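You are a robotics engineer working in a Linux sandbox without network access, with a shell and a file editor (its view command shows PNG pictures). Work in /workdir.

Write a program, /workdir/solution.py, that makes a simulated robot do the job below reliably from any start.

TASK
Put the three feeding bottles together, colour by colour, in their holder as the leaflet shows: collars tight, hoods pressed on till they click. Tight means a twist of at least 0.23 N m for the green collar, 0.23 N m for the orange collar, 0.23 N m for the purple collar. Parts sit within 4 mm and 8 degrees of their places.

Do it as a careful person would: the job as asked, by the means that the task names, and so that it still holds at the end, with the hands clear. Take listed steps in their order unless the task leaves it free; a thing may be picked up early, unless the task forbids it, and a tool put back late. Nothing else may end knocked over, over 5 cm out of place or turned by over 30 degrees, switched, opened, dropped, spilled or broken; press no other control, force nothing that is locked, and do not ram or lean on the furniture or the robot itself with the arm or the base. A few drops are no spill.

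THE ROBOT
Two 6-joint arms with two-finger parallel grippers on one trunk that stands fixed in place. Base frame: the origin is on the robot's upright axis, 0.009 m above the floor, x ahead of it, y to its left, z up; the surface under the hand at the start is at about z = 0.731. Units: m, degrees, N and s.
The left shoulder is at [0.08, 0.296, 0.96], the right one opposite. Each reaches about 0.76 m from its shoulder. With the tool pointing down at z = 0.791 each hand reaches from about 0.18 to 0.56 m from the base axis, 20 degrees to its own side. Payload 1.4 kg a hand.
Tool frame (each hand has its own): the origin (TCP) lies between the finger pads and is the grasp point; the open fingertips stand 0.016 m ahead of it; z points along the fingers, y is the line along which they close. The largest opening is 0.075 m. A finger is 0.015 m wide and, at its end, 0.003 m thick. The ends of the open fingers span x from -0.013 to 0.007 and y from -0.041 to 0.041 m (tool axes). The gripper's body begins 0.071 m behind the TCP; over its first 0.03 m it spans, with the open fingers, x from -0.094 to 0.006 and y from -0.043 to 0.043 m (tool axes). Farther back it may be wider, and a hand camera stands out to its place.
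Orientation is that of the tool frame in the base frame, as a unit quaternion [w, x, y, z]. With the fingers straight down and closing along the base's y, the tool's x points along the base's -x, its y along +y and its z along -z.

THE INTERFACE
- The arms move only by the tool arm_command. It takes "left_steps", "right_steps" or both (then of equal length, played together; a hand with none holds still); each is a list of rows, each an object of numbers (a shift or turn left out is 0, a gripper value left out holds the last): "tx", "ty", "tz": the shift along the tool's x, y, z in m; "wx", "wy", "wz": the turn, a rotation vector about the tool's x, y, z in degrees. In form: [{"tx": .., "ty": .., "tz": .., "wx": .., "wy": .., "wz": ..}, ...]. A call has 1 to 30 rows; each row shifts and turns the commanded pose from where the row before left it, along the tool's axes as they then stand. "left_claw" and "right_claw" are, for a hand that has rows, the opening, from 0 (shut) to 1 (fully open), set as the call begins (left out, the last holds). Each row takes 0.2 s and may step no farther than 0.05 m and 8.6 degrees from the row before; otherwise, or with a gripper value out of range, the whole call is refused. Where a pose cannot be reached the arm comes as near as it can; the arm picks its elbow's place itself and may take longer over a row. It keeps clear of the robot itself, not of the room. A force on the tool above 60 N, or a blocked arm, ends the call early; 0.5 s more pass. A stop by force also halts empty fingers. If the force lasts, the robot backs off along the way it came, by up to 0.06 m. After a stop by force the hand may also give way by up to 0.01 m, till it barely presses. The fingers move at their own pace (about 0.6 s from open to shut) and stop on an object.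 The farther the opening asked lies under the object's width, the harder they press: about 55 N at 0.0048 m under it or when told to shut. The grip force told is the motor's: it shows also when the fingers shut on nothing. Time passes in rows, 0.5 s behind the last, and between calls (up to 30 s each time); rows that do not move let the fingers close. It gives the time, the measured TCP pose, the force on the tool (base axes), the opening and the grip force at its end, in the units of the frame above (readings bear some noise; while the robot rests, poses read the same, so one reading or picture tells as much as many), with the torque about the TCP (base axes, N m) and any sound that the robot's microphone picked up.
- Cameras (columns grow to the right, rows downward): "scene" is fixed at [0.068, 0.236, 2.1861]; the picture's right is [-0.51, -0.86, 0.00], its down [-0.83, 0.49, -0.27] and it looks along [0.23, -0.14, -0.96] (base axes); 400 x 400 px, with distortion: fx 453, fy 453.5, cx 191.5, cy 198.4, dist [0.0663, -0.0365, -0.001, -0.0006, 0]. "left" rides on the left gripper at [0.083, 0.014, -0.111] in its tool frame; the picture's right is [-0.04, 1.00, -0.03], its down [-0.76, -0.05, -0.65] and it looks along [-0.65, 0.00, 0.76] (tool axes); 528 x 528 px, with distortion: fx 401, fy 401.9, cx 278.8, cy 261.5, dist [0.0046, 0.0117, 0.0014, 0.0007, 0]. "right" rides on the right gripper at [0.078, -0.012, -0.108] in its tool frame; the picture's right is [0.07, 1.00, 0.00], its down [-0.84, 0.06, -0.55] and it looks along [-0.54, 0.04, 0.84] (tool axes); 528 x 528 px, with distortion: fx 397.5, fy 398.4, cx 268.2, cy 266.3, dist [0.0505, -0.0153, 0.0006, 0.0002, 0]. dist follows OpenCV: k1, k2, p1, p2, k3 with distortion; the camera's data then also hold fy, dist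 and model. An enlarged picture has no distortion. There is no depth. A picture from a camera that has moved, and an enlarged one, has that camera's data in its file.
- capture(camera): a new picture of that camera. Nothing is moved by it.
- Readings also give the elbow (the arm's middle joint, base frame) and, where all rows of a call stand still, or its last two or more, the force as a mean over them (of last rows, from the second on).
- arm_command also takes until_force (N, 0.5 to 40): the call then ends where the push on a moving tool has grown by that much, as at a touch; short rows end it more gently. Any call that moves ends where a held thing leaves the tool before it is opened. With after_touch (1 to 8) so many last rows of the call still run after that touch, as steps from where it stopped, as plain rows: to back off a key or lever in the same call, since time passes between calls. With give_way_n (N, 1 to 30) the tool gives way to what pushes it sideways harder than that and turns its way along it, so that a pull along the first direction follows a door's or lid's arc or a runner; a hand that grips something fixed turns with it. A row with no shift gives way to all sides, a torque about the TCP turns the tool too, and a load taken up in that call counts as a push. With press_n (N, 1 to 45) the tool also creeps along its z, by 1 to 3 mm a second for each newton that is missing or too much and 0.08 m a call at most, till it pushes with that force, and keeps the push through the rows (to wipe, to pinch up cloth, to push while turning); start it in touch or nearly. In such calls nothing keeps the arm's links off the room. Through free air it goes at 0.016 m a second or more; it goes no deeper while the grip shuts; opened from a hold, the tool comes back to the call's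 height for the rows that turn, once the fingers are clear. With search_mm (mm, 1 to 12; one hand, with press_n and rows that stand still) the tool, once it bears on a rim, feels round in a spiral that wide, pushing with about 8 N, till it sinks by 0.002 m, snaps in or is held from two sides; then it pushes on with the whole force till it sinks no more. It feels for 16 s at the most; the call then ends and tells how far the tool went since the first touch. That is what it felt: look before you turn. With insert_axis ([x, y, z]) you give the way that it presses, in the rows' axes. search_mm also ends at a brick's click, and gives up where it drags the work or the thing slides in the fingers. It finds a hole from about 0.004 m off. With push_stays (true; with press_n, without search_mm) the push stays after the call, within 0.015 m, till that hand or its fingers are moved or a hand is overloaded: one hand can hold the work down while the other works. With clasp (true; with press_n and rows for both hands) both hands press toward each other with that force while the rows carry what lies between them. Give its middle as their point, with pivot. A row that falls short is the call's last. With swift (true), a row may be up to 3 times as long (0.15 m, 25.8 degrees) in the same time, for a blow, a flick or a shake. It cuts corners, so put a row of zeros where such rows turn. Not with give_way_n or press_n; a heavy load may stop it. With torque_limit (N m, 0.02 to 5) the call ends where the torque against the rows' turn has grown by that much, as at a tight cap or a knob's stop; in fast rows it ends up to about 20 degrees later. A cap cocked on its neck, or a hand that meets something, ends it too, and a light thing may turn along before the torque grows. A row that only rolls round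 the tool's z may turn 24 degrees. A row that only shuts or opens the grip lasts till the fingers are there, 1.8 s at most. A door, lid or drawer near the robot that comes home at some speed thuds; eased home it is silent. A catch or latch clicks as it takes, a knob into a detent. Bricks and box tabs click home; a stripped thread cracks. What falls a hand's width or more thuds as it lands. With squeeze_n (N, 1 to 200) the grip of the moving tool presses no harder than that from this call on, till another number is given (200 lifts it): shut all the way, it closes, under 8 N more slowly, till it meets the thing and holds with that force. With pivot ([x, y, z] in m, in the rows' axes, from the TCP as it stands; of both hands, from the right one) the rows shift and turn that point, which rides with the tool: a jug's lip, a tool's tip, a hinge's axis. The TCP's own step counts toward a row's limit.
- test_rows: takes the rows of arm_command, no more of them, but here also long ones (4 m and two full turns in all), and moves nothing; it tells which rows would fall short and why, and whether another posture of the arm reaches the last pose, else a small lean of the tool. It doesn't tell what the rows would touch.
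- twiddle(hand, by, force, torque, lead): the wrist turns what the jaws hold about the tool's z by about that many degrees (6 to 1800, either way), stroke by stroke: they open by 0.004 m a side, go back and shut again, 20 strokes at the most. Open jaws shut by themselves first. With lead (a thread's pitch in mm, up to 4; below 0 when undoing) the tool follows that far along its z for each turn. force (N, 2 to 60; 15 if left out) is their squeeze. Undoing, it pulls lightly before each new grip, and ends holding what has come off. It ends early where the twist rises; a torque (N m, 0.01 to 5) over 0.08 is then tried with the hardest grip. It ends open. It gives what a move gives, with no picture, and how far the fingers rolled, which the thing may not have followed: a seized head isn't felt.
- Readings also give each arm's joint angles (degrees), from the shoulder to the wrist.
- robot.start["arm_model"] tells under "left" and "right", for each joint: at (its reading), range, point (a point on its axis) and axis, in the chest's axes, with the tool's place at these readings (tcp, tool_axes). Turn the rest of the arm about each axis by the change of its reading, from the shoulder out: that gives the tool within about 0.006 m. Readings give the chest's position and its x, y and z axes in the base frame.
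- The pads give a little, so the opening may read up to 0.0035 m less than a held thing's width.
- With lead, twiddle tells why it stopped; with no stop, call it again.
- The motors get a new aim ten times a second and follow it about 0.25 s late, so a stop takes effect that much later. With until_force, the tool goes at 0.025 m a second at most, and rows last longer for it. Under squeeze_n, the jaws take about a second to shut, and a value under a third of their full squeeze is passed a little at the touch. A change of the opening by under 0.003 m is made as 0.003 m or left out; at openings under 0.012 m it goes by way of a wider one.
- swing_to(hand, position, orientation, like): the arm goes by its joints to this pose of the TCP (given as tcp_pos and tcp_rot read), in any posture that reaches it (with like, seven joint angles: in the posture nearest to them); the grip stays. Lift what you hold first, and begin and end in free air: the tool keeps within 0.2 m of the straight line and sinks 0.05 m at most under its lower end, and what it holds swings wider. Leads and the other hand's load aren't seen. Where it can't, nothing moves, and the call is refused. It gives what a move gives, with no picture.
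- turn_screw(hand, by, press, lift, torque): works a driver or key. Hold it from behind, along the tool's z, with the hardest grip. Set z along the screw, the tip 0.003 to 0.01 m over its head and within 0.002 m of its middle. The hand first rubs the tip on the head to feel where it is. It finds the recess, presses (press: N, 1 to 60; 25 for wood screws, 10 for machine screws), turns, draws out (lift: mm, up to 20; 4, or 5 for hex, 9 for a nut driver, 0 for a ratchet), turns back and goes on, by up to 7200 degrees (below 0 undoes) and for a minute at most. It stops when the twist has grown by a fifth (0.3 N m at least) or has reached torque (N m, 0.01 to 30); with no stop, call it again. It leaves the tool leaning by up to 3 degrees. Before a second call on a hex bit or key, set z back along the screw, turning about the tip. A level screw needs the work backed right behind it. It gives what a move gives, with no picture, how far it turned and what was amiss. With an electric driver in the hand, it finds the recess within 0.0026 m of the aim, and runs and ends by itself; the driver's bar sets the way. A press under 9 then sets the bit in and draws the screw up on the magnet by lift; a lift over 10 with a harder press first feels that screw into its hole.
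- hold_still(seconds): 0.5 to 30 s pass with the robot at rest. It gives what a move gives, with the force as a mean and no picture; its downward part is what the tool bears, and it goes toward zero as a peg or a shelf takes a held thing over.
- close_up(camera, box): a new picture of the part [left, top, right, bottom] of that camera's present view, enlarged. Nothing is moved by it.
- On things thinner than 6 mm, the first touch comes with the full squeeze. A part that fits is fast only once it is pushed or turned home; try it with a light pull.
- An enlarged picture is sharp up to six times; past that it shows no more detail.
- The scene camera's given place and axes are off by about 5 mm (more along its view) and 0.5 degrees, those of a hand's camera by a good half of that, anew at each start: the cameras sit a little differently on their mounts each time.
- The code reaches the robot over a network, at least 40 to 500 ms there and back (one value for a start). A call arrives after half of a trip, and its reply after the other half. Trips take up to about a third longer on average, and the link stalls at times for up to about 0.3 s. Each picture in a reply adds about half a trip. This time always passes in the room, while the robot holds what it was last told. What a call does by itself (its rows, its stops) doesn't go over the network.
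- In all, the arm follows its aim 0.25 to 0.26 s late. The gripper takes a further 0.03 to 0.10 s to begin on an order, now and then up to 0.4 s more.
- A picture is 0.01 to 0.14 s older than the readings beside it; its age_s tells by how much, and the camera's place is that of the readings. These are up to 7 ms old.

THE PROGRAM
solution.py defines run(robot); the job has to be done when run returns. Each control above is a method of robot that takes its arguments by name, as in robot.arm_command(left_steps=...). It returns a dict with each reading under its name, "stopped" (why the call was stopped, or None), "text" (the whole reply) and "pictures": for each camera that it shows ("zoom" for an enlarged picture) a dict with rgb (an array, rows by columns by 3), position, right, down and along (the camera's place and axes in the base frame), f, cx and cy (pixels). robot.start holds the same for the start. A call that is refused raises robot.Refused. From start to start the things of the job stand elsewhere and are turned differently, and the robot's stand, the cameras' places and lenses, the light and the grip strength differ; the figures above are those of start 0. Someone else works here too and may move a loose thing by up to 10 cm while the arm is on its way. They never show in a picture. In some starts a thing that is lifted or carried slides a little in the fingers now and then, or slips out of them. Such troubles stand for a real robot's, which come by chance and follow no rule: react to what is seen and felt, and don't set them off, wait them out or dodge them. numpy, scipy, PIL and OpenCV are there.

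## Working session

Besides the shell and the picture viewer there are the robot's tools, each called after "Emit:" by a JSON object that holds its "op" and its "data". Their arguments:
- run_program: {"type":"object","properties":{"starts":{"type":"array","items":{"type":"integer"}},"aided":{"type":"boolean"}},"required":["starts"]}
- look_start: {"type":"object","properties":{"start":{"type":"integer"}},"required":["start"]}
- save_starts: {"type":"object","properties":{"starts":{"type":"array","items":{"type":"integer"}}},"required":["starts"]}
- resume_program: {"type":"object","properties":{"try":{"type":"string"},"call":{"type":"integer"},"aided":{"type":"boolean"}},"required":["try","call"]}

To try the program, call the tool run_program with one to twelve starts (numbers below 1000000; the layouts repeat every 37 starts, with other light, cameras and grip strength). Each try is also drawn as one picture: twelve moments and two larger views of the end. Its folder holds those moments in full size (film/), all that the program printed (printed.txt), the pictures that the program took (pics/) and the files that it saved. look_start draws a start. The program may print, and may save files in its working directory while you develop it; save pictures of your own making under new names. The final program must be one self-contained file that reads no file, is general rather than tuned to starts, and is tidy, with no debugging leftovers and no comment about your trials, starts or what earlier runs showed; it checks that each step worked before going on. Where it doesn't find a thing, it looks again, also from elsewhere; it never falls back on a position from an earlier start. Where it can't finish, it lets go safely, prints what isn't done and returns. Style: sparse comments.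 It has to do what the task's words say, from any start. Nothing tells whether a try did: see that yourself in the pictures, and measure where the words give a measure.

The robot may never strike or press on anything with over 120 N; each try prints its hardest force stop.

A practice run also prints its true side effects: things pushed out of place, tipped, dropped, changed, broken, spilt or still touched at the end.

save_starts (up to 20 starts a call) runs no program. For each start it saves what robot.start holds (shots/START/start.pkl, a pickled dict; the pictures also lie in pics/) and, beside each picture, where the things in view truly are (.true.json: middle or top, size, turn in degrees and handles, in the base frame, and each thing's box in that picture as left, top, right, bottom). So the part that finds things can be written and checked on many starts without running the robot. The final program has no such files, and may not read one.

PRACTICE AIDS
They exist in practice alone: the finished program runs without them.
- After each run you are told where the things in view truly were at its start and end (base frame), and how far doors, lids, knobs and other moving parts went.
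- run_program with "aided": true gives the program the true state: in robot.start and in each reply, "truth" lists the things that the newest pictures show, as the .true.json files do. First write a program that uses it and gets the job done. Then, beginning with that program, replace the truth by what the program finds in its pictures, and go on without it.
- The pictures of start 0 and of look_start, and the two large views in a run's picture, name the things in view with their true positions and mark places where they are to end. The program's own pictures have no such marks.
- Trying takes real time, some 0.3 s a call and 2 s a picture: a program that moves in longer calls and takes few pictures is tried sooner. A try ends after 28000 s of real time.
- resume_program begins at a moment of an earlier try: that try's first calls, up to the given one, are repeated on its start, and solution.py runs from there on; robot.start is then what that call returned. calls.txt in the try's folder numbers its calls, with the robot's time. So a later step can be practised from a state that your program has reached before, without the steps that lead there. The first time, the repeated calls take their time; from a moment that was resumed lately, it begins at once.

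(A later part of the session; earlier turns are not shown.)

```bash
cd /workdir; ./L 028_start36 | grep -v "settle\|view" | cut -c1-170
```

```text
[547 0] hover left green collar [0.429 0.099 0.843] 0.2362 [-27.7 37.2 81.1 53.7 3.6 18.4]
[551 1346.9] T holder [0.423, 0.02] z0.741 yaw-93.0 tilt0 bottle [0.427, 0.103] z0.75 yaw-42.0 tilt0 collar [0.427, 0.103] z0.843 yaw-16.0 tilt0 
[554 1358.0] shut 0.0514 gap 0.002 F [-0.3 1. 0.5] M [0.01 -0.02 0.01] open 50.7 59.2
[560 1373.8] x 22 MA 0.06 MB -0.01 rotA -2.0 rotB -57.2 rel 55.2 [-0.2 0.1 -1.] [1.8 -0.6 0.2]
[561 1375.3] x 19 MA 0.02 MB -0.00 rotA -4.7 rotB -57.2 rel 52.5 [0.4 0.5 -0.6] [1.8 -0.8 2.]
[562 1376.9] x 16 MA 0.05 MB -0.01 rotA -7.5 rotB -57.2 rel 49.7 [1.4 -0.3 0.] [0.5 0.7 1.1]
[563 1378.5] x 13 MA 0.04 MB -0.02 rotA -10.4 rotB -57.2 rel 46.8 [-0.7 1.1 -1.5] [0.9 -0.2 1.]
[568 1393.1] T holder [0.423, 0.02] z0.741 yaw-93.0 tilt0 bottle [0.34, 0.064] z0.905 yaw-23.0 tilt38 collar [0.34, 0.096] z0.984 yaw-2.0 tilt38 
[568 1393.1] A says [0.341 0.063 0.972]
[568 1393.1] B sees 0.6972 0.8921 [2.09 1.91 -2.19] [-0.151 -0.175 0.135]
[572 1403.6] B shut err [1.4 -1.66 1.07] [-0.4 -0.1 -0.2] gap 0.003 F [-0.7 -0.4 0.9] M [0.01 -0.12 -0.04] open 52.0 58.9
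[572 1403.6] A err [0.118 0.441 -0.542] [0. -0. 0.1] gap 0.004 F [1. 0.4 0.] M [-0.04 0.07 0.02] open 50.7 58.9
[573 1403.6] T holder [0.423, 0.02] z0.741 yaw-93.0 tilt0 bottle [0.34, 0.064] z0.905 yaw-23.0 tilt38 collar [0.339, 0.096] z0.985 yaw-2.0 tilt38 
[574 1405.5] x 23.5 MA 0.12 MB -0.12 rotA -0.2 rotB -0.2 rel 0.1 [-0.1 0.1 0.] [-1. -0.1 -0.1]
[575 1407.1] x 22.0 MA 0.27 MB -0.19 rotA -0.2 rotB -0.2 rel 0.1 [-0.1 -0.4 0.1] [-0.3 0.2 -0.5]
[576 1407.1] T holder [0.423, 0.02] z0.741 yaw-93.0 tilt0 bottle [0.34, 0.064] z0.905 yaw-23.0 tilt38 collar [0.339, 0.096] z0.985 yaw-2.0 tilt38 
[577 1409.1] x 24.0 MA 0.17 MB -0.21 rotA -0.1 rotB -0.2 rel 0.1 [-0.5 -0.1 0.4] [-0.4 -0.4 1.3]
[578 1410.7] x 26.0 MA -0.09 MB 0.04 rotA 0.1 rotB -0.2 rel 0.3 [0.2 0.8 0.2] [0.4 -1.1 -0.3]
[579 1410.7] T holder [0.423, 0.02] z0.741 yaw-93.0 tilt0 bottle [0.34, 0.064] z0.905 yaw-23.0 tilt38 collar [0.339, 0.096] z0.985 yaw-2.0 tilt38 
[580 1412.6] x 24.5 MA 0.06 MB -0.02 rotA -0.0 rotB -0.2 rel 0.2 [0.3 -0.7 0.1] [-0.3 0.9 0.]
[581 1414.2] x 23.0 MA 0.16 MB -0.11 rotA -0.2 rotB -0.2 rel 0.1 [-0.2 -0.2 0.3] [-0.7 0.8 -0.9]
[582 1415.8] x 21.5 MA 0.35 MB -0.32 rotA -0.3 rotB -0.2 rel -0.0 [0.6 -0.4 -0.1] [-0.4 1.4 0.]
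[583 1415.8] T holder [0.423, 0.02] z0.741 yaw-93.0 tilt0 bottle [0.34, 0.064] z0.905 yaw-23.0 tilt38 collar [0.339, 0.096] z0.985 yaw-2.0 tilt38 
[584 1417.8] x 23.5 MA 0.24 MB -0.25 rotA -0.2 rotB -0.2 rel 0.1 [-0.3 -0.3 -0.6] [-0.8 -0.2 -1.2]
[585 1419.4] x 25.5 MA 0.03 MB -0.04 rotA -0.0 rotB -0.2 rel 0.2 [-0.3 0.6 1.1] [0. -0.7 0.]
[586 1420.9] x 27.5 MA -0.25 MB 0.17 rotA 0.3 rotB -0.2 rel 0.5 [-0.9 0.3 -0.5] [0.7 -0.7 0.5]
[587 1420.9] T holder [0.423, 0.02] z0.741 yaw-93.0 tilt0 bottle [0.34, 0.064] z0.905 yaw-23.0 tilt38 collar [0.339, 0.096] z0.985 yaw-2.0 tilt38 
[588 1422.9] x 26.0 MA -0.07 MB 0.03 rotA 0.2 rotB -0.2 rel 0.4 [-0.5 -0.2 0.1] [0.4 0. 0.]
[589 1424.5] x 24.5 MA 0.04 MB -0.01 rotA 0.1 rotB -0.2 rel 0.3 [-0.4 -0.5 -0.9] [0.3 1.1 -0.2]
[590 1426.1] x 23.0 MA 0.19 MB -0.11 rotA -0.0 rotB -0.2 rel 0.2 [-0.7 -1.4 -0.7] [0. 0.2 0.4]
[591 1427.7] x 21.5 MA 0.31 MB -0.21 rotA -0.2 rotB -0.2 rel 0.1 [0.9 0. 0.1] [0.8 1. -0.7]
[592 1429.3] x 20.0 MA 0.62 MB -0.47 rotA -0.3 rotB -0.2 rel -0.0 [1.1 -1. 1.] [-0.5 0.7 1.1]
[593 1429.3] T holder [0.423, 0.02] z0.741 yaw-93.0 tilt0 bottle [0.34, 0.064] z0.905 yaw-23.0 tilt38 collar [0.339, 0.096] z0.985 yaw-2.0 tilt38 
[594 1431.3] x 22.0 MA 0.51 MB -0.43 rotA -0.3 rotB -0.2 rel -0.0 [-0.6 -0.9 0.2] [-0.4 0.2 -0.7]
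[595 1432.9] x 24.0 MA 0.29 MB -0.29 rotA -0.0 rotB -0.2 rel 0.2 [0.5 -0.2 -0.6] [-0.5 -0.7 0.1]
[596 1434.5] x 26.0 MA -0.01 MB -0.00 rotA 0.1 rotB -0.2 rel 0.3 [-0.9 0.6 -0.8] [0.8 0.1 -0.1]
[597 1434.5] T holder [0.423, 0.02] z0.741 yaw-93.0 tilt0 bottle [0.34, 0.064] z0.905 yaw-23.0 tilt38 collar [0.339, 0.096] z0.985 yaw-2.0 tilt38 
[598 1436.5] x 24.5 MA 0.11 MB -0.10 rotA -0.0 rotB -0.2 rel 0.2 [0.7 -0.6 -0.5] [-0.5 0.6 0.3]
[599 1438.0] x 23.0 MA 0.20 MB -0.14 rotA -0.0 rotB -0.2 rel 0.2 [-0.2 -0.3 -0.5] [-0.2 -1. 0.3]
[600 1439.6] x 21.5 MA 0.30 MB -0.22 rotA -0.3 rotB -0.2 rel -0.0 [0.2 -0.5 -0.5] [0. 1.1 -0.1]
[601 1441.2] x 20.0 MA 0.61 MB -0.47 rotA -0.3 rotB -0.2 rel -0.0 [0.6 -1.4 0.1] [-1.4 0.7 -0.4]
[602 1441.2] T holder [0.423, 0.02] z0.741 yaw-93.0 tilt0 bottle [0.34, 0.064] z0.905 yaw-23.0 tilt38 collar [0.339, 0.096] z0.985 yaw-2.0 tilt38 
[603 1443.2] x 22.0 MA 0.50 MB -0.45 rotA -0.3 rotB -0.2 rel -0.0 [1.2 1.6 0.6] [0.2 -0.1 0.3]
[604 1444.7] x 24.0 MA 0.28 MB -0.30 rotA -0.0 rotB -0.2 rel 0.2 [0.3 0.8 -0.3] [-0.6 0.2 -0.5]
[605 1446.3] x 26.0 MA -0.01 MB -0.03 rotA 0.1 rotB -0.2 rel 0.3 [-0.1 1.2 -1.7] [0. -0.4 0.8]
[606 1446.3] T holder [0.423, 0.02] z0.741 yaw-93.0 tilt0 bottle [0.34, 0.064] z0.905 yaw-23.0 tilt38 collar [0.339, 0.096] z0.985 yaw-2.0 tilt38 
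[607 1448.3] x 24.5 MA 0.07 MB -0.10 rotA -0.0 rotB -0.2 rel 0.2 [0.6 0.3 -0.7] [-0.3 0.3 0.]
[608 1449.9] x 23.0 MA 0.15 MB -0.12 rotA -0.0 rotB -0.2 rel 0.2 [0.6 0.7 -0.6] [-0.2 1.1 0.2]
[609 1451.5] x 21.5 MA 0.30 MB -0.26 rotA -0.3 rotB -0.2 rel -0.0 [0.3 -0.1 0.1] [-0.7 1.4 0.4]
[610 1453.0] x 20.0 MA 0.65 MB -0.53 rotA -0.3 rotB -0.2 rel -0.1 [0. -0.6 -0.3] [-0.7 0.9 -0.2]
[611 1454.6] x 18.5 MA 0.77 MB -0.70 rotA -0.7 rotB -0.6 rel -0.1 [2.1 -0.4 -0.6] [-1.7 0.6 -0.2]
[612 1454.6] T holder [0.423, 0.02] z0.741 yaw-93.0 tilt0 bottle [0.34, 0.064] z0.905 yaw-23.0 tilt38 collar [0.34, 0.096] z0.985 yaw-2.0 tilt38 
[613 1456.6] x 20.5 MA 0.63 MB -0.60 rotA -0.6 rotB -0.6 rel -0.0 [1.9 -0.6 0.9] [-0.9 0.5 0.5]
[614 1458.2] x 22.5 MA 0.43 MB -0.39 rotA -0.5 rotB -0.6 rel 0.1 [0.9 -0.5 0.2] [-0.3 0. -0.4]
[615 1460.0] x 24.5 MA 0.24 MB -0.23 rotA -0.2 rotB -0.6 rel 0.3 [-0.2 0.4 -0.6] [0.2 0. 0.4]
[616 1461.5] x 26.5 MA -0.09 MB -0.03 rotA -0.0 rotB -0.6 rel 0.6 [0.2 2. -0.8] [-1.3 0.5 0.2]
[622 1474.2] A err [0.907 0.577 -0.145] [-0. -0.7 -0.6] gap 0.003 F [0.2 0.1 0.2] M [-0.01 -0.04 0.] open 50.7 59.3
[622 1474.2] hover left green bottle [0.43 0.099 0.75] 0.0035 [-28.3 37.4 80.9 53.2 0.3 -0.7]
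[626 1482.5] T bottle [0.427, 0.102] z0.784 yaw-62.0 tilt0 
[626 1482.5] held green bottle 0.5947 [-0.83 -0.64 1.81] [0.247 -0.794 -0.044]
[626 1482.5] held search 0.5947 [-0.83 -0.64 1.81] [0.247 -0.794 -0.044]
[630 1498.8] push 0 err [0.35 0.66 1.43] [-0.1 -0.3 -0.] gap 0.010 F [-0.5 0.2 4.5] M [-0.02 -0.05 0.03] open 50.7 58.5
[634 1507.6] T holder [0.423, 0.02] z0.741 yaw-93.0 tilt0 bottle [0.428, 0.102] z0.75 yaw-63.0 tilt0 collar [0.428, 0.102] z0.843 yaw-36.0 tilt0 
[634 1507.6] hover right purple collar [0.42 -0.068 0.843] 0.36 [32.8 37.6 79.9 52.5 -4.3 -26.9]
[640 1521.0] T holder [0.423, 0.02] z0.741 yaw-93.0 tilt0 bottle [0.419, -0.064] z0.75 yaw115.0 tilt0 collar [0.419, -0.064] z0.843 yaw160.0 tilt0 
[643 1532.0] shut 0.0514 gap 0.001 F [-0.9 0. -0.7] M [-0.01 0.02 -0.01] open 50.9 59.5
[649 1548.4] x 22 MA 0.01 MB 0.04 rotA -2.2 rotB 57.1 rel -59.3 [-0.4 0.2 -0.8] [1.7 0.5 0.5]
[650 1550.0] x 19 MA 0.03 MB 0.06 rotA -5.3 rotB 57.1 rel -62.5 [-0.3 0.5 -1.] [2.2 1. 1.7]
[651 1551.5] x 16 MA 0.01 MB 0.02 rotA -7.8 rotB 57.1 rel -65.0 [-0.6 0.1 -0.2] [2.6 0.9 1.4]
[652 1553.1] x 13 MA 0.03 MB 0.03 rotA -10.9 rotB 57.1 rel -68.1 [-0.4 -0.5 -0.5] [2.1 -0.2 1.3]
[657 1567.5] T holder [0.423, 0.02] z0.741 yaw-93.0 tilt0 bottle [0.338, -0.06] z0.904 yaw162.0 tilt37 collar [0.338, -0.091] z0.979 yaw-162.0 tilt37 
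[657 1567.5] A says [0.34 -0.064 0.971]
[657 1567.5] B sees 0.7363 0.9038 [-2.8 -0.78 -2.6] [0.827 -0.62 -0.476]
[660 1574.9] B shut err [-0.64 -0.69 1.73] [-0.4 -0.1 -0.] gap 0.002 F [0.8 -0.2 -0.1] M [0.01 -0.02 0.02] open 51.5 58.8
[660 1574.9] A err [-0.48 -1.08 -1.04] [-0.4 -0. -0.1] gap 0.005 F [-0.4 0.7 -1.7] M [-0.03 -0.03 0.03] open 50.9 58.5
[661 1574.9] T holder [0.423, 0.02] z0.741 yaw-93.0 tilt0 bottle [0.338, -0.06] z0.904 yaw162.0 tilt37 collar [0.338, -0.091] z0.979 yaw-162.0 tilt37 
[662 1576.9] x 23.5 MA 0.12 MB -0.03 rotA -0.2 rotB 0.0 rel -0.2 [1.5 -0.7 -0.7] [0.5 0.6 0.4]
[663 1578.4] x 22.0 MA 0.37 MB -0.29 rotA -0.2 rotB -0.1 rel -0.2 [-1.7 -1.9 -1.1] [0.8 1.9 0.]
[664 1580.0] x 20.5 MA 0.57 MB -0.50 rotA -0.5 rotB -0.1 rel -0.4 [-2.2 -2.2 -0.6] [1. 1. 0.1]
[665 1580.0] T holder [0.423, 0.02] z0.741 yaw-93.0 tilt0 bottle [0.337, -0.06] z0.904 yaw162.0 tilt37 collar [0.338, -0.091] z0.98 yaw-162.0 tilt37 
[666 1582.1] x 22.5 MA 0.35 MB -0.31 rotA -0.5 rotB -0.0 rel -0.5 [-1.4 -1.3 -1.1] [0.9 0.9 0.7]
[667 1583.7] x 24.5 MA 0.17 MB -0.16 rotA -0.4 rotB -0.0 rel -0.4 [-0.2 0.7 -0.8] [0.6 -1.2 0.6]
[668 1585.3] x 26.5 MA -0.13 MB 0.06 rotA -0.1 rotB -0.0 rel -0.1 [-0.7 0.9 -1.1] [0.4 -1.5 -0.8]
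[669 1585.3] T holder [0.423, 0.02] z0.741 yaw-93.0 tilt0 bottle [0.337, -0.06] z0.904 yaw162.0 tilt37 collar [0.338, -0.091] z0.98 yaw-162.0 tilt37 
[670 1587.3] x 25.0 MA -0.11 MB 0.05 rotA -0.3 rotB -0.0 rel -0.2 [0.2 -0.8 -1.4] [0. -1. -0.5]
[671 1588.9] x 23.5 MA 0.03 MB 0.00 rotA -0.5 rotB -0.0 rel -0.5 [-1.5 0.3 -1.1] [-0.1 -0.7 0.9]
[672 1590.4] x 22.0 MA 0.37 MB -0.25 rotA -0.5 rotB -0.2 rel -0.3 [-1.2 -1.5 -0.2] [0.4 0.8 0.4]
[673 1592.0] x 20.5 MA 0.58 MB -0.49 rotA -0.6 rotB -0.2 rel -0.4 [-1.4 -1. -2.] [1.2 0. 1.3]
[674 1593.6] x 19.0 MA 0.77 MB -0.62 rotA -1.2 rotB -0.5 rel -0.7 [-2. -1.4 -1.7] [2.4 1.3 1.1]
[675 1595.2] x 17.5 MA 0.96 MB -0.79 rotA -1.7 rotB -0.8 rel -0.9 [-2.9 -1.6 -0.9] [2.4 0.2 0.4]
[676 1595.2] T holder [0.423, 0.02] z0.741 yaw-93.0 tilt0 bottle [0.335, -0.06] z0.904 yaw161.0 tilt37 collar [0.336, -0.09] z0.98 yaw-162.0 tilt37 
[677 1597.2] x 19.5 MA 0.58 MB -0.52 rotA -1.7 rotB -0.9 rel -0.8 [-2.1 -1.2 -1.4] [1.7 0.3 -0.2]
[678 1598.8] x 21.5 MA 0.42 MB -0.38 rotA -1.7 rotB -0.9 rel -0.8 [-0.9 -0.7 -0.4] [0.3 -0.1 0.9]
[679 1600.3] x 23.5 MA 0.14 MB -0.18 rotA -1.5 rotB -0.9 rel -0.7 [-1.3 1.2 -1.4] [0.3 -0.2 0.8]
[680 1601.9] x 25.5 MA -0.21 MB 0.15 rotA -1.4 rotB -0.8 rel -0.6 [-0.2 1.4 -1.6] [-0.4 -1.5 0.1]
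[681 1601.9] T holder [0.423, 0.02] z0.741 yaw-93.0 tilt0 bottle [0.335, -0.06] z0.904 yaw161.0 tilt37 collar [0.336, -0.09] z0.98 yaw-162.0 tilt37 
[682 1603.9] x 24.0 MA -0.03 MB -0.02 rotA -1.3 rotB -0.9 rel -0.4 [-1.7 1. -2.5] [0.1 -1.3 0.9]
[683 1605.5] x 22.5 MA 0.15 MB -0.10 rotA -1.4 rotB -0.8 rel -0.6 [-1.5 -1.5 -1.6] [1.3 0.1 1.5]
[684 1607.1] x 21.0 MA 0.34 MB -0.30 rotA -1.5 rotB -0.9 rel -0.7 [-2.3 -0.8 -1.6] [0.9 0.2 1.1]
[685 1608.6] x 19.5 MA 0.55 MB -0.45 rotA -1.8 rotB -0.8 rel -0.9 [-0.9 -2.3 -2.] [1. 0.7 0.7]
[686 1610.2] x 18.0 MA 0.82 MB -0.74 rotA -1.8 rotB -0.9 rel -0.9 [-2.3 -3.2 -2.] [1.1 0.4 0.7]
[687 1611.8] x 16.5 MA 1.00 MB -0.88 rotA -2.3 rotB -1.2 rel -1.2 [-2.3 -2.5 -1.3] [3.1 1.4 0.]
[688 1613.4] x 15.0 MA 1.16 MB -1.05 rotA -2.9 rotB -1.4 rel -1.5 [-1.8 -2. -1.1] [3.4 1.1 0.2]
[689 1615.0] x 13.5 MA 1.24 MB -1.08 rotA -3.7 rotB -1.9 rel -1.8 [-3. -2.4 -1.7] [3.3 1.1 0.7]
[690 1616.7] x 12.0 MA 1.41 MB -1.24 rotA -4.5 rotB -2.2 rel -2.3 [-3. -2.7 -1.7] [3. 1.9 0.5]
[691 1616.7] T holder [0.423, 0.02] z0.741 yaw-93.0 tilt0 bottle [0.331, -0.058] z0.904 yaw161.0 tilt37 collar [0.333, -0.089] z0.981 yaw-164.0 tilt37 
[692 1618.6] x 14.0 MA 0.91 MB -0.85 rotA -4.8 rotB -2.2 rel -2.5 [-2.6 -0.9 -1.5] [1.7 1.1 0.3]
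[693 1620.2] x 16.0 MA 0.57 MB -0.59 rotA -4.8 rotB -2.2 rel -2.5 [-1.5 -1.2 -2.2] [1.6 0.8 0.6]
[694 1621.8] x 18.0 MA 0.46 MB -0.49 rotA -4.6 rotB -2.2 rel -2.4 [-2.3 -0.3 -1.4] [1.1 0.4 0.7]
[695 1623.4] x 20.0 MA 0.16 MB -0.24 rotA -4.5 rotB -2.1 rel -2.4 [-0.8 -0.4 -2.2] [0.8 -0.6 1.1]
[696 1624.9] x 22.0 MA -0.06 MB -0.06 rotA -3.7 rotB -1.8 rel -2.0 [-0.8 -0.7 -2.3] [-1.1 -0.2 1.]
[702 1637.5] A err [-2.82 0.16 -0.5] [-0.2 0.7 -0.4] gap 0.005 F [0. -0.3 -0.3] M [-0.02 -0.01 -0.01] open 50.7 58.3
[702 1637.5] hover right purple bottle [0.42 -0.067 0.75] 0.04 [33.4 37.7 79.8 51.3 -1.1 -7.7]
[706 1645.5] T bottle [0.416, -0.064] z0.785 yaw137.0 tilt2 
[706 1645.5] held purple bottle 0.2457 [1.73 -0.61 -3.21] [0.287 -0.943 -0.051]
[706 1645.5] held search 0.5774 [3. -0.48 0.6] [0.067 0.369 -0.012]
[711 1665.0] push 0 err [-0.16 0.43 1.95] [0.3 0. 0.1] gap 0.011 F [-0.1 -0.9 3.8] M [-0.08 -0.06 -0.05] open 50.7 58.0
[712 1670.7] push 0.002 err [-0.35 0.82 1.95] [0.2 -0. 0.2] gap 0.011 F [-0.5 -0.4 6.1] M [-0.05 -0.06 0.] open 50.7 57.9
[713 1676.5] push 0.004 err [-0.06 -0.37 1.85] [0.1 -0.1 -0.1] gap 0.011 F [0.3 -0.2 5.3] M [-0.03 -0.05 -0.01] open 50.7 57.9
[716 1684.0] Traceback (most recent call last):
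 File "solution.py", line 1576, in run
 try: (experiment if experiment in globals() else _run)(_R)
 ~~~~~~~~~~~~~~~~~~~~~~~~~~~~~~~~~~~~~~~~~~~~~~~~~~~^^^^
 File "solution.py", line 1660, in experiment
 trial(job, job.stacks[2], (0.5, 0.9, 1.4))
 ~~~~~^^^^^^^^^^^^^^^^^^^^^^^^^^^^^^^^^^^^^
 File "solution.py", line 1650, in trial
 T = self.lower(arm, lambda: ring.p, 0.034, [t for st_ in self.stacks for t in st_ if t in world.things])
 File "solution.py", line 1277, in lower
 raise Trouble(f"the {thing} doesnt go down into its place")
<run_path>.Trouble: the purple bottle doesnt go down into its place

[716 1684.0] cpu 6.025
```

```bash
cd /workdir; ls tmp/*.png pics | head -60; ls runs/001*/pics runs/002*/pics | head -40; find runs -name "*zoom*.png" | head
```

```text
tmp/a.png
tmp/lay.png
tmp/m0.png
tmp/m12.png
tmp/m24.png

pics:
runs/002_start1/pics:
000_left.json
000_left.png
000_right.json
000_right.png
000_scene.json
000_scene.png
runs/004_start5/pics/004_zoom.png
runs/004_start5/pics/005_zoom.png
runs/004_start5/pics/001_zoom.png
runs/004_start5/pics/003_zoom.png
runs/004_start5/pics/002_zoom.png
runs/007_start3/pics/103_zoom.png
runs/007_start3/pics/004_zoom.png
runs/007_start3/pics/036_zoom.png
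runs/007_start3/pics/020_zoom.png
runs/007_start3/pics/119_zoom.pngls: cannot access 'runs/001*/pics': No such file or directory
```

```bash
cd /workdir; python3 -c "
from PIL import Image
ims=[Image.open(f'runs/004_start5/pics/00{i}_zoom.png').convert('RGB') for i in range(1,6)]
print([i.size for i in ims])
W=Image.new('RGB',(1800,1200))
for k,i in enumerate(ims): i.thumbnail((600,600)); W.paste(i,(k%3*600,k//3*600))
W.save('tmp/a.png')"
```

```text
[(400, 400), (400, 400), (400, 400), (400, 400), (400, 400)]
```

View /workdir/tmp/a.png

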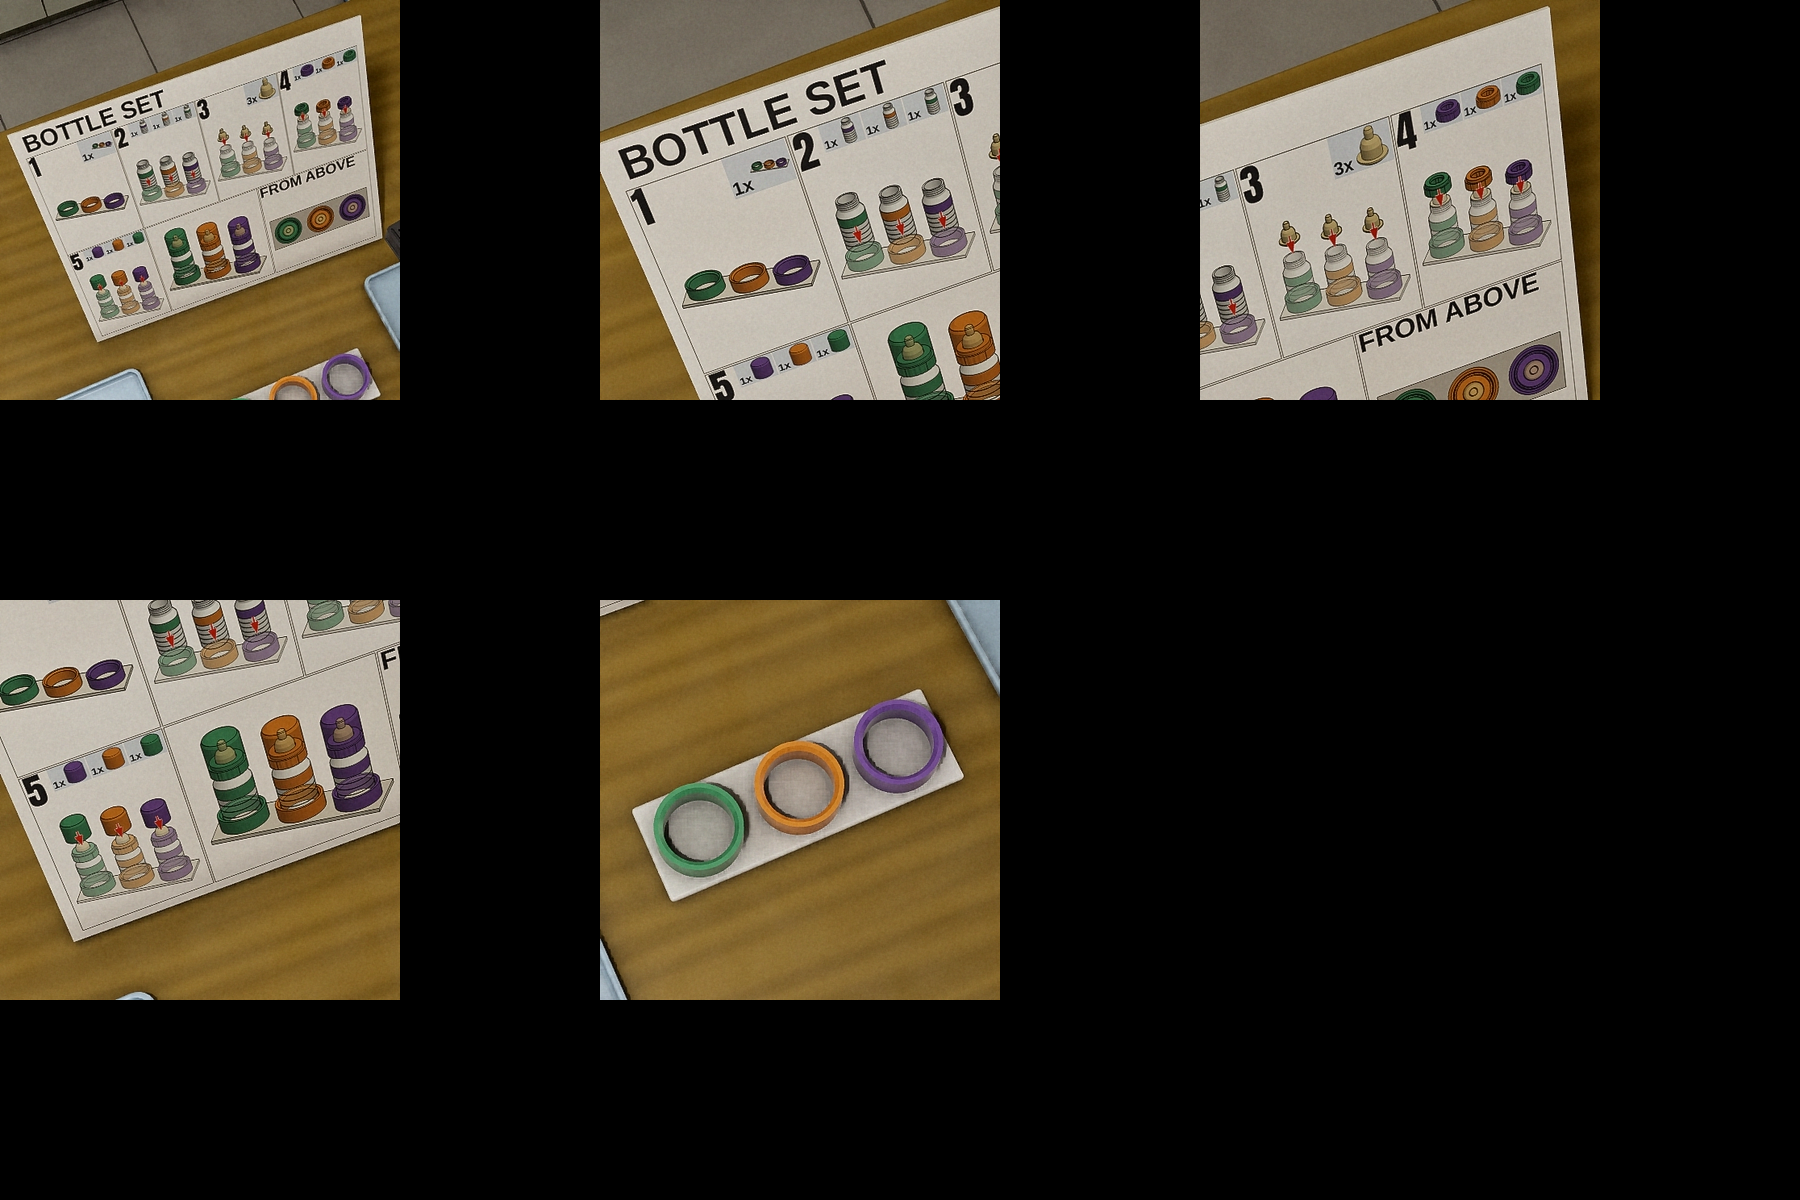

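```bash
cd /workdir/dev; cat pm.py; python3 pm.py 3 028_start36:568,573,617,626,706,618
```

```text
# pm.py cols run:call ...
from lib import *
cols=int(sys.argv[1]); tiles=[]; C={}
for a in sys.argv[2:]:
    d,ns=a.split(':')
    if d not in C: C[d]={c[0]:c for c in captures(d)[1]}
    for n in ns.split(','):
        for k in ([k for k in C[d] if int(n.split('-')[0])<=k<=int(n.split('-')[-1])]):
            im=C[d][k][2]['rgb'].copy(); im=cv2.resize(im,(400,400),interpolation=cv2.INTER_AREA); cv2.putText(im,f'{d} {k}',(4,392),0,.55,(255,255,0),1); tiles.append(im)
tiles+=[tiles[0]*0]*(-len(tiles)%cols)
Image.fromarray(np.vstack([np.hstack(tiles[i:i+cols]) for i in range(0,len(tiles),cols)])).save('/workdir/tmp/a.png')
```

View /workdir/tmp/a.png

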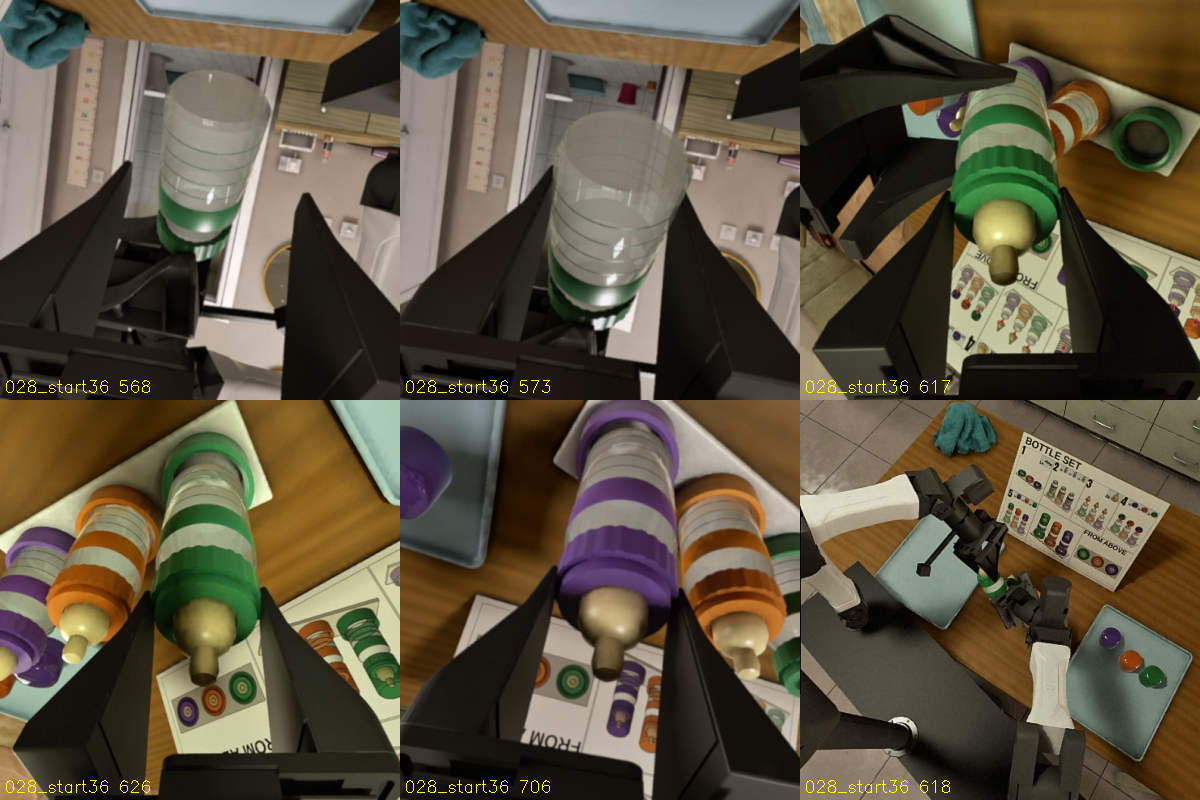

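```bash
cd /workdir; for r in 7 19 0; do echo == $r; cat runs/026_start$r/printed.txt; ./L 026_start$r | grep "misfit\|held\|TROUBLE\|push\|>>" | cut -c1-150 | tail -32; done
```

```text
== 7
the green collar doesn't go down into its place
the green collar doesn't go down into its place
the green collar doesn't go down into its place
the green collar doesn't go down into its place
CRASH
[129 263.7] held search 0.9787 [4.71 -0.11 4.98] [-0.005 0.492 0.004]
[139 290.7] push 0 err [-1.71 0.69 -0.83] [0.2 0.3 0.1] gap 0.027 F [0.6 0.4 2.9] M [0.06 0.08 0.06] open 34.8 30.9
[143 299.9] misfit purple bottle 0.9636 0.5964 [-0.05 -0.098 -0.074] [0.069 0.127 -0.]
[156 331.5] held nipple 0.8248 [0.262 -0.172 -0.202] [-0.172 0.705 0.063]
[161 348.8] push 0 err [-0.18 1.15 -1.28] [0.2 -0. 0.2] gap 0.015 F [-0.4 0.3 1.4] M [0.01 -0.02 0.03] open 18.7 12.2
[165 358.0] misfit nipple 0.3285 1.0 [0. -0.6 -5.2] [-0.152 0.418 0.]
[178 390.7] held nipple 0.8163 [0.396 -0.213 0.123] [-0.1 1.45 0.05]
[185 413.6] push 0 err [-2.5 1.62 -0.97] [0.4 0.3 -0.] gap 0.016 F [-0.6 0.1 2.4] M [0.02 -0.02 -0.03] open 18.7 11.6
[189 422.7] misfit nipple 0.8933 1.0 [0. 0.5 -5.1] [-2.46 -3.58 0.]
[204 461.6] held nipple 0.7257 [0.27 -0.359 0.135] [0.197 0.911 -0.139]
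[210 481.7] push 0 err [-0.24 1.6 -2.01] [0. 0.2 -0.1] gap 0.025 F [-0.5 1. 3.3] M [0. 0.03 -0.01] open 18.4 12.6
[214 491.4] misfit nipple 0.9535 0.9677 [-0.216 0.048 0.192] [-0.134 0.304 0.]
[229 527.6] held green collar 0.9483 [0.167 -0.233 -0.302] [-0.056 -0.049 0.026]
[233 544.4] push 0 err [3.2 4.6 14.] [1.8 -1. -0.] gap 0.034 F [-0.7 0.4 6.8] M [0.01 0.03 -0.02] open 46.1 59.9
[234 550.2] push 0.002 err [0.8 3.7 12.4] [1.6 -0.8 0.2] gap 0.032 F [-1. 0.3 4.3] M [0.04 0.02 0.03] open 46.1 59.9
[235 556.0] push 0.004 err [2.9 4.6 13.9] [1.9 -1.4 0.2] gap 0.034 F [-2.8 -1.1 6.2] M [0.08 -0.02 -0.03] open 46.1 59.8
[238 564.5] TROUBLE the green collar doesnt go down into its place
[244 571.3] held green collar 0.9586 [-0.067 -0.226 0.039] [0.009 0.108 -0.004]
[248 588.2] push 0 err [3.4 5.9 13.8] [2.1 -1. 0.3] gap 0.035 F [-0.4 -0.1 9.5] M [0.07 0.11 0.01] open 46.1 59.7
[249 594.0] push 0.002 err [3.7 6. 14.] [2. -1.1 0.] gap 0.035 F [-1. -1.3 9.8] M [0.1 0.05 -0.04] open 46.1 59.8
[250 599.8] push 0.004 err [2.6 4.5 13.9] [1.8 -1.1 0.1] gap 0.034 F [-1. 0.1 8.1] M [0.07 0.06 -0.04] open 46.1 60.0
[253 608.2] TROUBLE the green collar doesnt go down into its place
[259 615.0] held green collar 0.9284 [-0.165 -0.168 0.183] [-0.037 0.019 0.017]
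[265 637.9] push 0 err [2.8 4. 13.4] [1.5 -0.9 0.1] gap 0.032 F [-2.3 -2.6 7.7] M [0.05 0.05 -0.04] open 46.1 59.9
[266 643.7] push 0.002 err [1.5 3.7 13.1] [1.6 -1.2 0.] gap 0.031 F [-1. -1.7 7.6] M [0.06 -0.01 -0.02] open 46.1 59.9
[267 649.5] push 0.004 err [2.4 4. 13.4] [1.8 -1.2 -0.1] gap 0.032 F [-1.7 -0.8 8.7] M [0. 0.03 0.] open 46.1 59.5
[270 657.8] TROUBLE the green collar doesnt go down into its place
[276 664.7] held green collar 0.9382 [0.096 -0.19 -0.1] [-0.068 0.14 0.032]
[280 681.5] push 0 err [0.7 3.5 11.3] [1.4 -0.8 0.1] gap 0.031 F [-1.3 -0.6 7.3] M [0.04 0.07 -0.01] open 46.1 59.8
[281 687.4] push 0.002 err [2.3 4.1 11.4] [1.6 -0.8 0.] gap 0.031 F [-0.5 -0.5 6.4] M [0.07 0.1 0.] open 46.1 60.3
[282 693.2] push 0.004 err [2.9 4.1 11.3] [1.6 -0.8 -0.1] gap 0.032 F [0.4 0. 7.7] M [0.08 0.08 0.01] open 46.1 60.2
[285 701.6] TROUBLE the green collar doesnt go down into its place
== 19
the nipple isn't where it was
CRASH
[96 175.5] held green bottle 0.8827 [0.089 0.469 0.406] [-0.148 0.301 0.214]
[102 197.7] push 0 err [-0.63 1.05 -1.11] [-0.2 0.2 -0.3] gap 0.038 F [1.1 0.2 4.1] M [0.03 0.1 -0.02] open 39.8 30.7
[106 207.8] misfit green bottle 0.8925 0.5576 [-0.09 -0.164 -0.28] [0.025 0.204 -0.]
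[124 259.3] held orange bottle 0.9112 [-0.091 0.063 0.361] [-0.011 0.016 0.013]
[130 279.9] push 0 err [-1.36 1.21 -0.42] [0.2 -0. 0.3] gap 0.029 F [-0.9 -0.1 3.5] M [-0.13 0.07 0.02] open 39.8 31.6
[150 329.6] held orange bottle 0.8457 [0.929 0.58 -0.642] [-0.359 0.505 0.205]
[156 351.9] push 0 err [-0.412 -0.595 -0.735] [-0.2 0. 0.1] gap 0.022 F [-0.6 -0.5 4.6] M [-0.1 -0.01 -0.04] open 42.4 28.4
[160 361.1] misfit orange bottle 0.9331 0.8286 [-0.043 0.076 0.116] [-0.049 -0.132 0.]
[176 404.1] held purple bottle 0.9334 [-0.882 -0.566 -0.316] [0.095 0.08 -0.055]
[180 418.7] push 0 err [-1.61 1.4 -0.04] [0.6 0.3 0.1] gap 0.021 F [-1. 1.6 3.4] M [-0.1 0.04 -0.01] open 44.1 30.6
[200 467.8] held purple bottle 0.6791 [-1.43 -0.28 0.39] [0.4 -0.949 -0.188]
[205 486.6] push 0 err [-2.64 -0.76 -0.57] [-0. 0.3 -0.1] gap 0.017 F [-0.4 -0.2 2.5] M [-0.02 0.04 -0.03] open 41.8 28.6
[209 495.8] misfit purple bottle 0.9447 0.8475 [-0.032 0.083 0.111] [-0.053 -0.114 0.]
[225 539.6] held nipple 0.7056 [-2.04 -0.75 1.27] [1.35 -0.48 -0.36]
[231 560.1] push 0 err [0.35 0.76 -1.24] [0.1 0. 0.1] gap 0.013 F [0.8 -0.5 1.8] M [-0.02 0.03 0.] open 19.9 9.6
[244 588.2] TROUBLE the nipple isnt where it was
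 self.pick(arm, thing, held)
== 0
the place for the nipple isn't where it was
the left arm can't get there with the nipple
the left arm can't get there with the nipple
the left arm can't get there with the nipple
CRASH
[74 123.9] held green bottle 0.9229 [-0.32 -0.785 -0.046] [0.384 -0.448 -0.102]
[80 144.8] push 0 err [-1.03 0.5 -0.39] [0.1 0.1 -0.1] gap 0.012 F [-0.9 -0.4 4.4] M [-0.01 -0.06 -0.02] open 35.9 29.7
[84 153.0] misfit green bottle 0.9444 0.8464 [-1.39 -1.09 -2.08] [0.289 -0.01 0.]
[97 183.2] held orange bottle 0.8916 [-0.296 -0.063 0.298] [0.1 -0.605 -0.027]
[101 198.3] push 0 err [-1.04 0.16 -2.04] [-0.1 0.1 0.1] gap 0.012 F [-2.1 0.9 2.6] M [-0.08 0. -0.02] open 35.1 30.9
[105 206.7] misfit orange bottle 0.9435 0.8551 [-0.009 -0.051 -0.054] [0.005 0.067 -0.]
[118 239.0] held purple bottle 0.9479 [0.208 -0.414 -0.067] [0.214 0.156 -0.1]
[129 266.3] push 0 err [-0.91 1.23 -1.46] [0.2 0. -0.] gap 0.017 F [-0.8 -0.8 3.5] M [0. 0.11 0.02] open 35.5 31.5
[133 274.9] misfit purple bottle 0.4385 0.7837 [-0.42 -4.43 -4.07] [0.4 1.49 -0.]
[147 309.4] held nipple 0.9518 [-0.375 -0.222 0.472] [0.476 0.457 -0.083]
[152 326.2] push 0 err [-0.52 0.18 -1.65] [-0. 0.2 -0.2] gap 0.009 F [2.2 -1.2 4.3] M [-0.04 0. 0.02] open 18.3 8.8
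[156 334.7] misfit nipple 0.8234 1.0 [-0.06 -0.4 1.26] [-0.163 -0.474 0.]
[170 369.7] held nipple 0.5542 [-0.675 -0.595 0.401] [0.72 -1.08 -0.26]
[170 369.7] held search 0.7084 [-0.42 0.12 2.71] [-1.8 8.8 0.7]
[176 390.3] push 0 err [-1.19 0.14 -1.1] [0.2 0.3 -0.1] gap 0.018 F [0.2 -0.9 3.4] M [-0.01 0.04 0.05] open 17.9 9.7
[180 399.2] misfit nipple 0.9037 1.0 [-0.1 -1. -5.6] [-0.49 -1.16 0.]
[194 436.6] held nipple 0.5277 [-1.89 -0.16 2.75] [-0.151 0.082 0.071]
[194 436.6] held search 0.7404 [-5.5 -1. 3.] [1.6 -6.4 -0.7]
[197 439.6] TROUBLE the place for the nipple isnt where it was
[199 441.9] TROUBLE the left arm cant get there with the nipple
[201 443.8] TROUBLE the left arm cant get there with the nipple
[203 445.7] TROUBLE the left arm cant get there with the nipple
```

```bash
cd /workdir/dev; python3 pm.py 4 026_start7:156,165,189,214 026_start0:118,133,180,194-197 026_start19:225,235-244; cd ..; ./T 026_start7 156 166; ./T 026_start19 225 260 | cut -c1-170; ./L 026_start19 | tail -8
```

```text
[156 331.5] view gr:0.87!0.1 or:0.97/0.2 pr:0.88!0.1 gb:0.79/0.3 ob:0.91/0.2 pb:0.88/0.2 [0.07 0.02 0.03 0.03 -0.06 0.19]
[156 331.5] T nipple [0.385, 0.312] z0.753 yaw25.0 tilt0 nipple [0.383, 0.253] z0.753 yaw-53.0 tilt0 nipple [0.461, 0.017] z0.868 yaw76.0 tilt1 
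[156 331.5] held nipple 0.8248 [0.262 -0.172 -0.202] [-0.172 0.705 0.063]
[161 348.8] push 0 err [-0.18 1.15 -1.28] [0.2 -0. 0.2] gap 0.015 F [-0.4 0.3 1.4] M [0.01 -0.02 0.03] open 18.7 12.2
[165 358.0] view or:0.95/0.2 pr:1.00!0.1 ob:0.89/0.2 pb:0.87/0.2 gb:0.00!0.4 cn:0.07!1.0 [0.06 -0.01 -0. 0.02 -0.01 0.01]
[165 358.0] misfit nipple 0.3285 1.0 [0. -0.6 -5.2] [-0.152 0.418 0.]
[165 358.0] plan nipple 2.0167
[165 358.0] hover left nipple [0.385 0.314 0.754] 0.4542 [5.1 18.4 136.4 1.7 -10.4 -19.4]
[225 539.6] view or:0.90/0.2 gc:0.88/0.1 [-0.07 0.01 0. -0.01 -0.01 -0.]
[225 539.6] T nipple [0.515, 0.295] z0.734 yaw101.0 tilt0 nipple [0.414, -0.061] z0.756 yaw-50.0 tilt0 nipple [0.478, 0.112] z0.734 yaw-18.0 tilt0 
[225 539.6] held nipple 0.7056 [-2.04 -0.75 1.27] [1.35 -0.48 -0.36]
[231 560.1] push 0 err [0.35 0.76 -1.24] [0.1 0. 0.1] gap 0.013 F [0.8 -0.5 1.8] M [-0.02 0.03 0.] open 19.9 9.6
[235 569.0] view pr:0.88/0.2 gc:0.75/0.1 oc:0.83/0.1 cn:0.10!1.0 [-0.13 0. -0. -0.01 -0.01 -0.]
[235 569.0] hover right nipple [0.414 -0.07 0.735] 0.0 [35.9 29.2 133.4 -28.7 0.2 -3.9]
[241 584.2] view cn:0.83/0.3 gr:0.63/0.4 cn:0.69/0.4 or:0.96/0.2 gb:0.94!0.1 ob:0.87/0.5 cn:0.15!1.0 [0. -0.13 0.05 0.04 0.15 0.01]
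[244 588.2] view cn:0.94/0.5 gr:0.82/0.3 or:0.90/0.2 gb:0.90/0.2 ob:0.91/0.3 cn:0.36!1.0 [0.15 0.09 0.01 -0.06 -0. 0.04]
[244 588.2] TROUBLE the nipple isnt where it was
[244 588.2] CHECKPOINT trouble
[247 591.4] view cn:0.94/0.5 gr:0.72/0.3 or:0.93/0.2 pr:0.89/0.2 gb:0.71/0.2 ob:0.91/0.2 pb:0.82/0.3 [0.17 -0.13 -0.09 -0.15 -0.05 0.06]
[247 591.4] hunt nipple 1 []
[247 591.4] T nipple [0.515, 0.295] z0.734 yaw101.0 tilt0 nipple [0.414, -0.055] z0.73 yaw-51.0 tilt0 nipple [0.478, 0.112] z0.734 yaw-18.0 tilt0 
[247 591.4] hunt nipple 13 [(np.float64(0.53), array([0.591, -0.164, 0.766]))]
[247 591.4] T nipple [0.515, 0.295] z0.734 yaw101.0 tilt0 nipple [0.414, -0.055] z0.73 yaw-51.0 tilt0 nipple [0.478, 0.112] z0.734 yaw-18.0 tilt0 
[250 598.3] view gr:0.72/0.3 or:0.96/0.1 pr:0.83/0.2 oh:0.98/0.3 gb:0.74/0.3 ob:0.90/0.3 pb:0.86/0.3 [0. -0.31 0.05 0.53 0.24 -0.11]
[250 598.3] examine nipple 0.2839 0.72 [0.572 -0.151 0.797] [-0.467 0.782 -0.413]
[253 604.7] view cn:0.97/0.3 gr:0.70/0.2 cn:0.76/0.3 or:0.94/0.2 gb:0.73/0.3 ob:0.86/0.2 [-0.27 0.07 0.01 -0.01 -0.29 0.12]
[253 604.7] hunt nipple 1 []
[253 604.7] T nipple [0.515, 0.295] z0.734 yaw101.0 tilt0 nipple [0.414, -0.055] z0.73 yaw-51.0 tilt0 nipple [0.478, 0.112] z0.734 yaw-18.0 tilt0 
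[253 604.7] hunt nipple 13 [(np.float64(0.6), array([0.483, 0.102, 0.75]))]
[253 604.7] T nipple [0.515, 0.295] z0.734 yaw101.0 tilt0 nipple [0.414, -0.055] z0.73 yaw-51.0 tilt0 nipple [0.478, 0.112] z0.734 yaw-18.0 tilt0 
[256 611.5] view cn:0.96/0.3 gr:0.95/0.2 cn:0.80/0.5 gb:0.94/0.7 [-0. 0.04 -0.08 -0.26 -0.25 0.15]
[256 611.5] examine nipple 0.614 0.7009 [0.481 0.1 0.752] [-0.046 -0.015 -0.999]
[259 616.0] view cn:0.95/0.6 cn:0.74/0.5 [0.24 0.03 0.06 0.17 0.17 -0.16]
[259 616.0] examine nipple 0.1773 0.3714 [0.484 0.104 0.746] [-0.042 -0.014 -0.999]
 File "solution.py", line 1471, in attempt
 self.recover()
 ~~~~~~~~~~~~^^
 File "solution.py", line 1461, in recover
 raise RuntimeError("askew")
RuntimeError: askew

[265 622.0] cpu 51.0049
```

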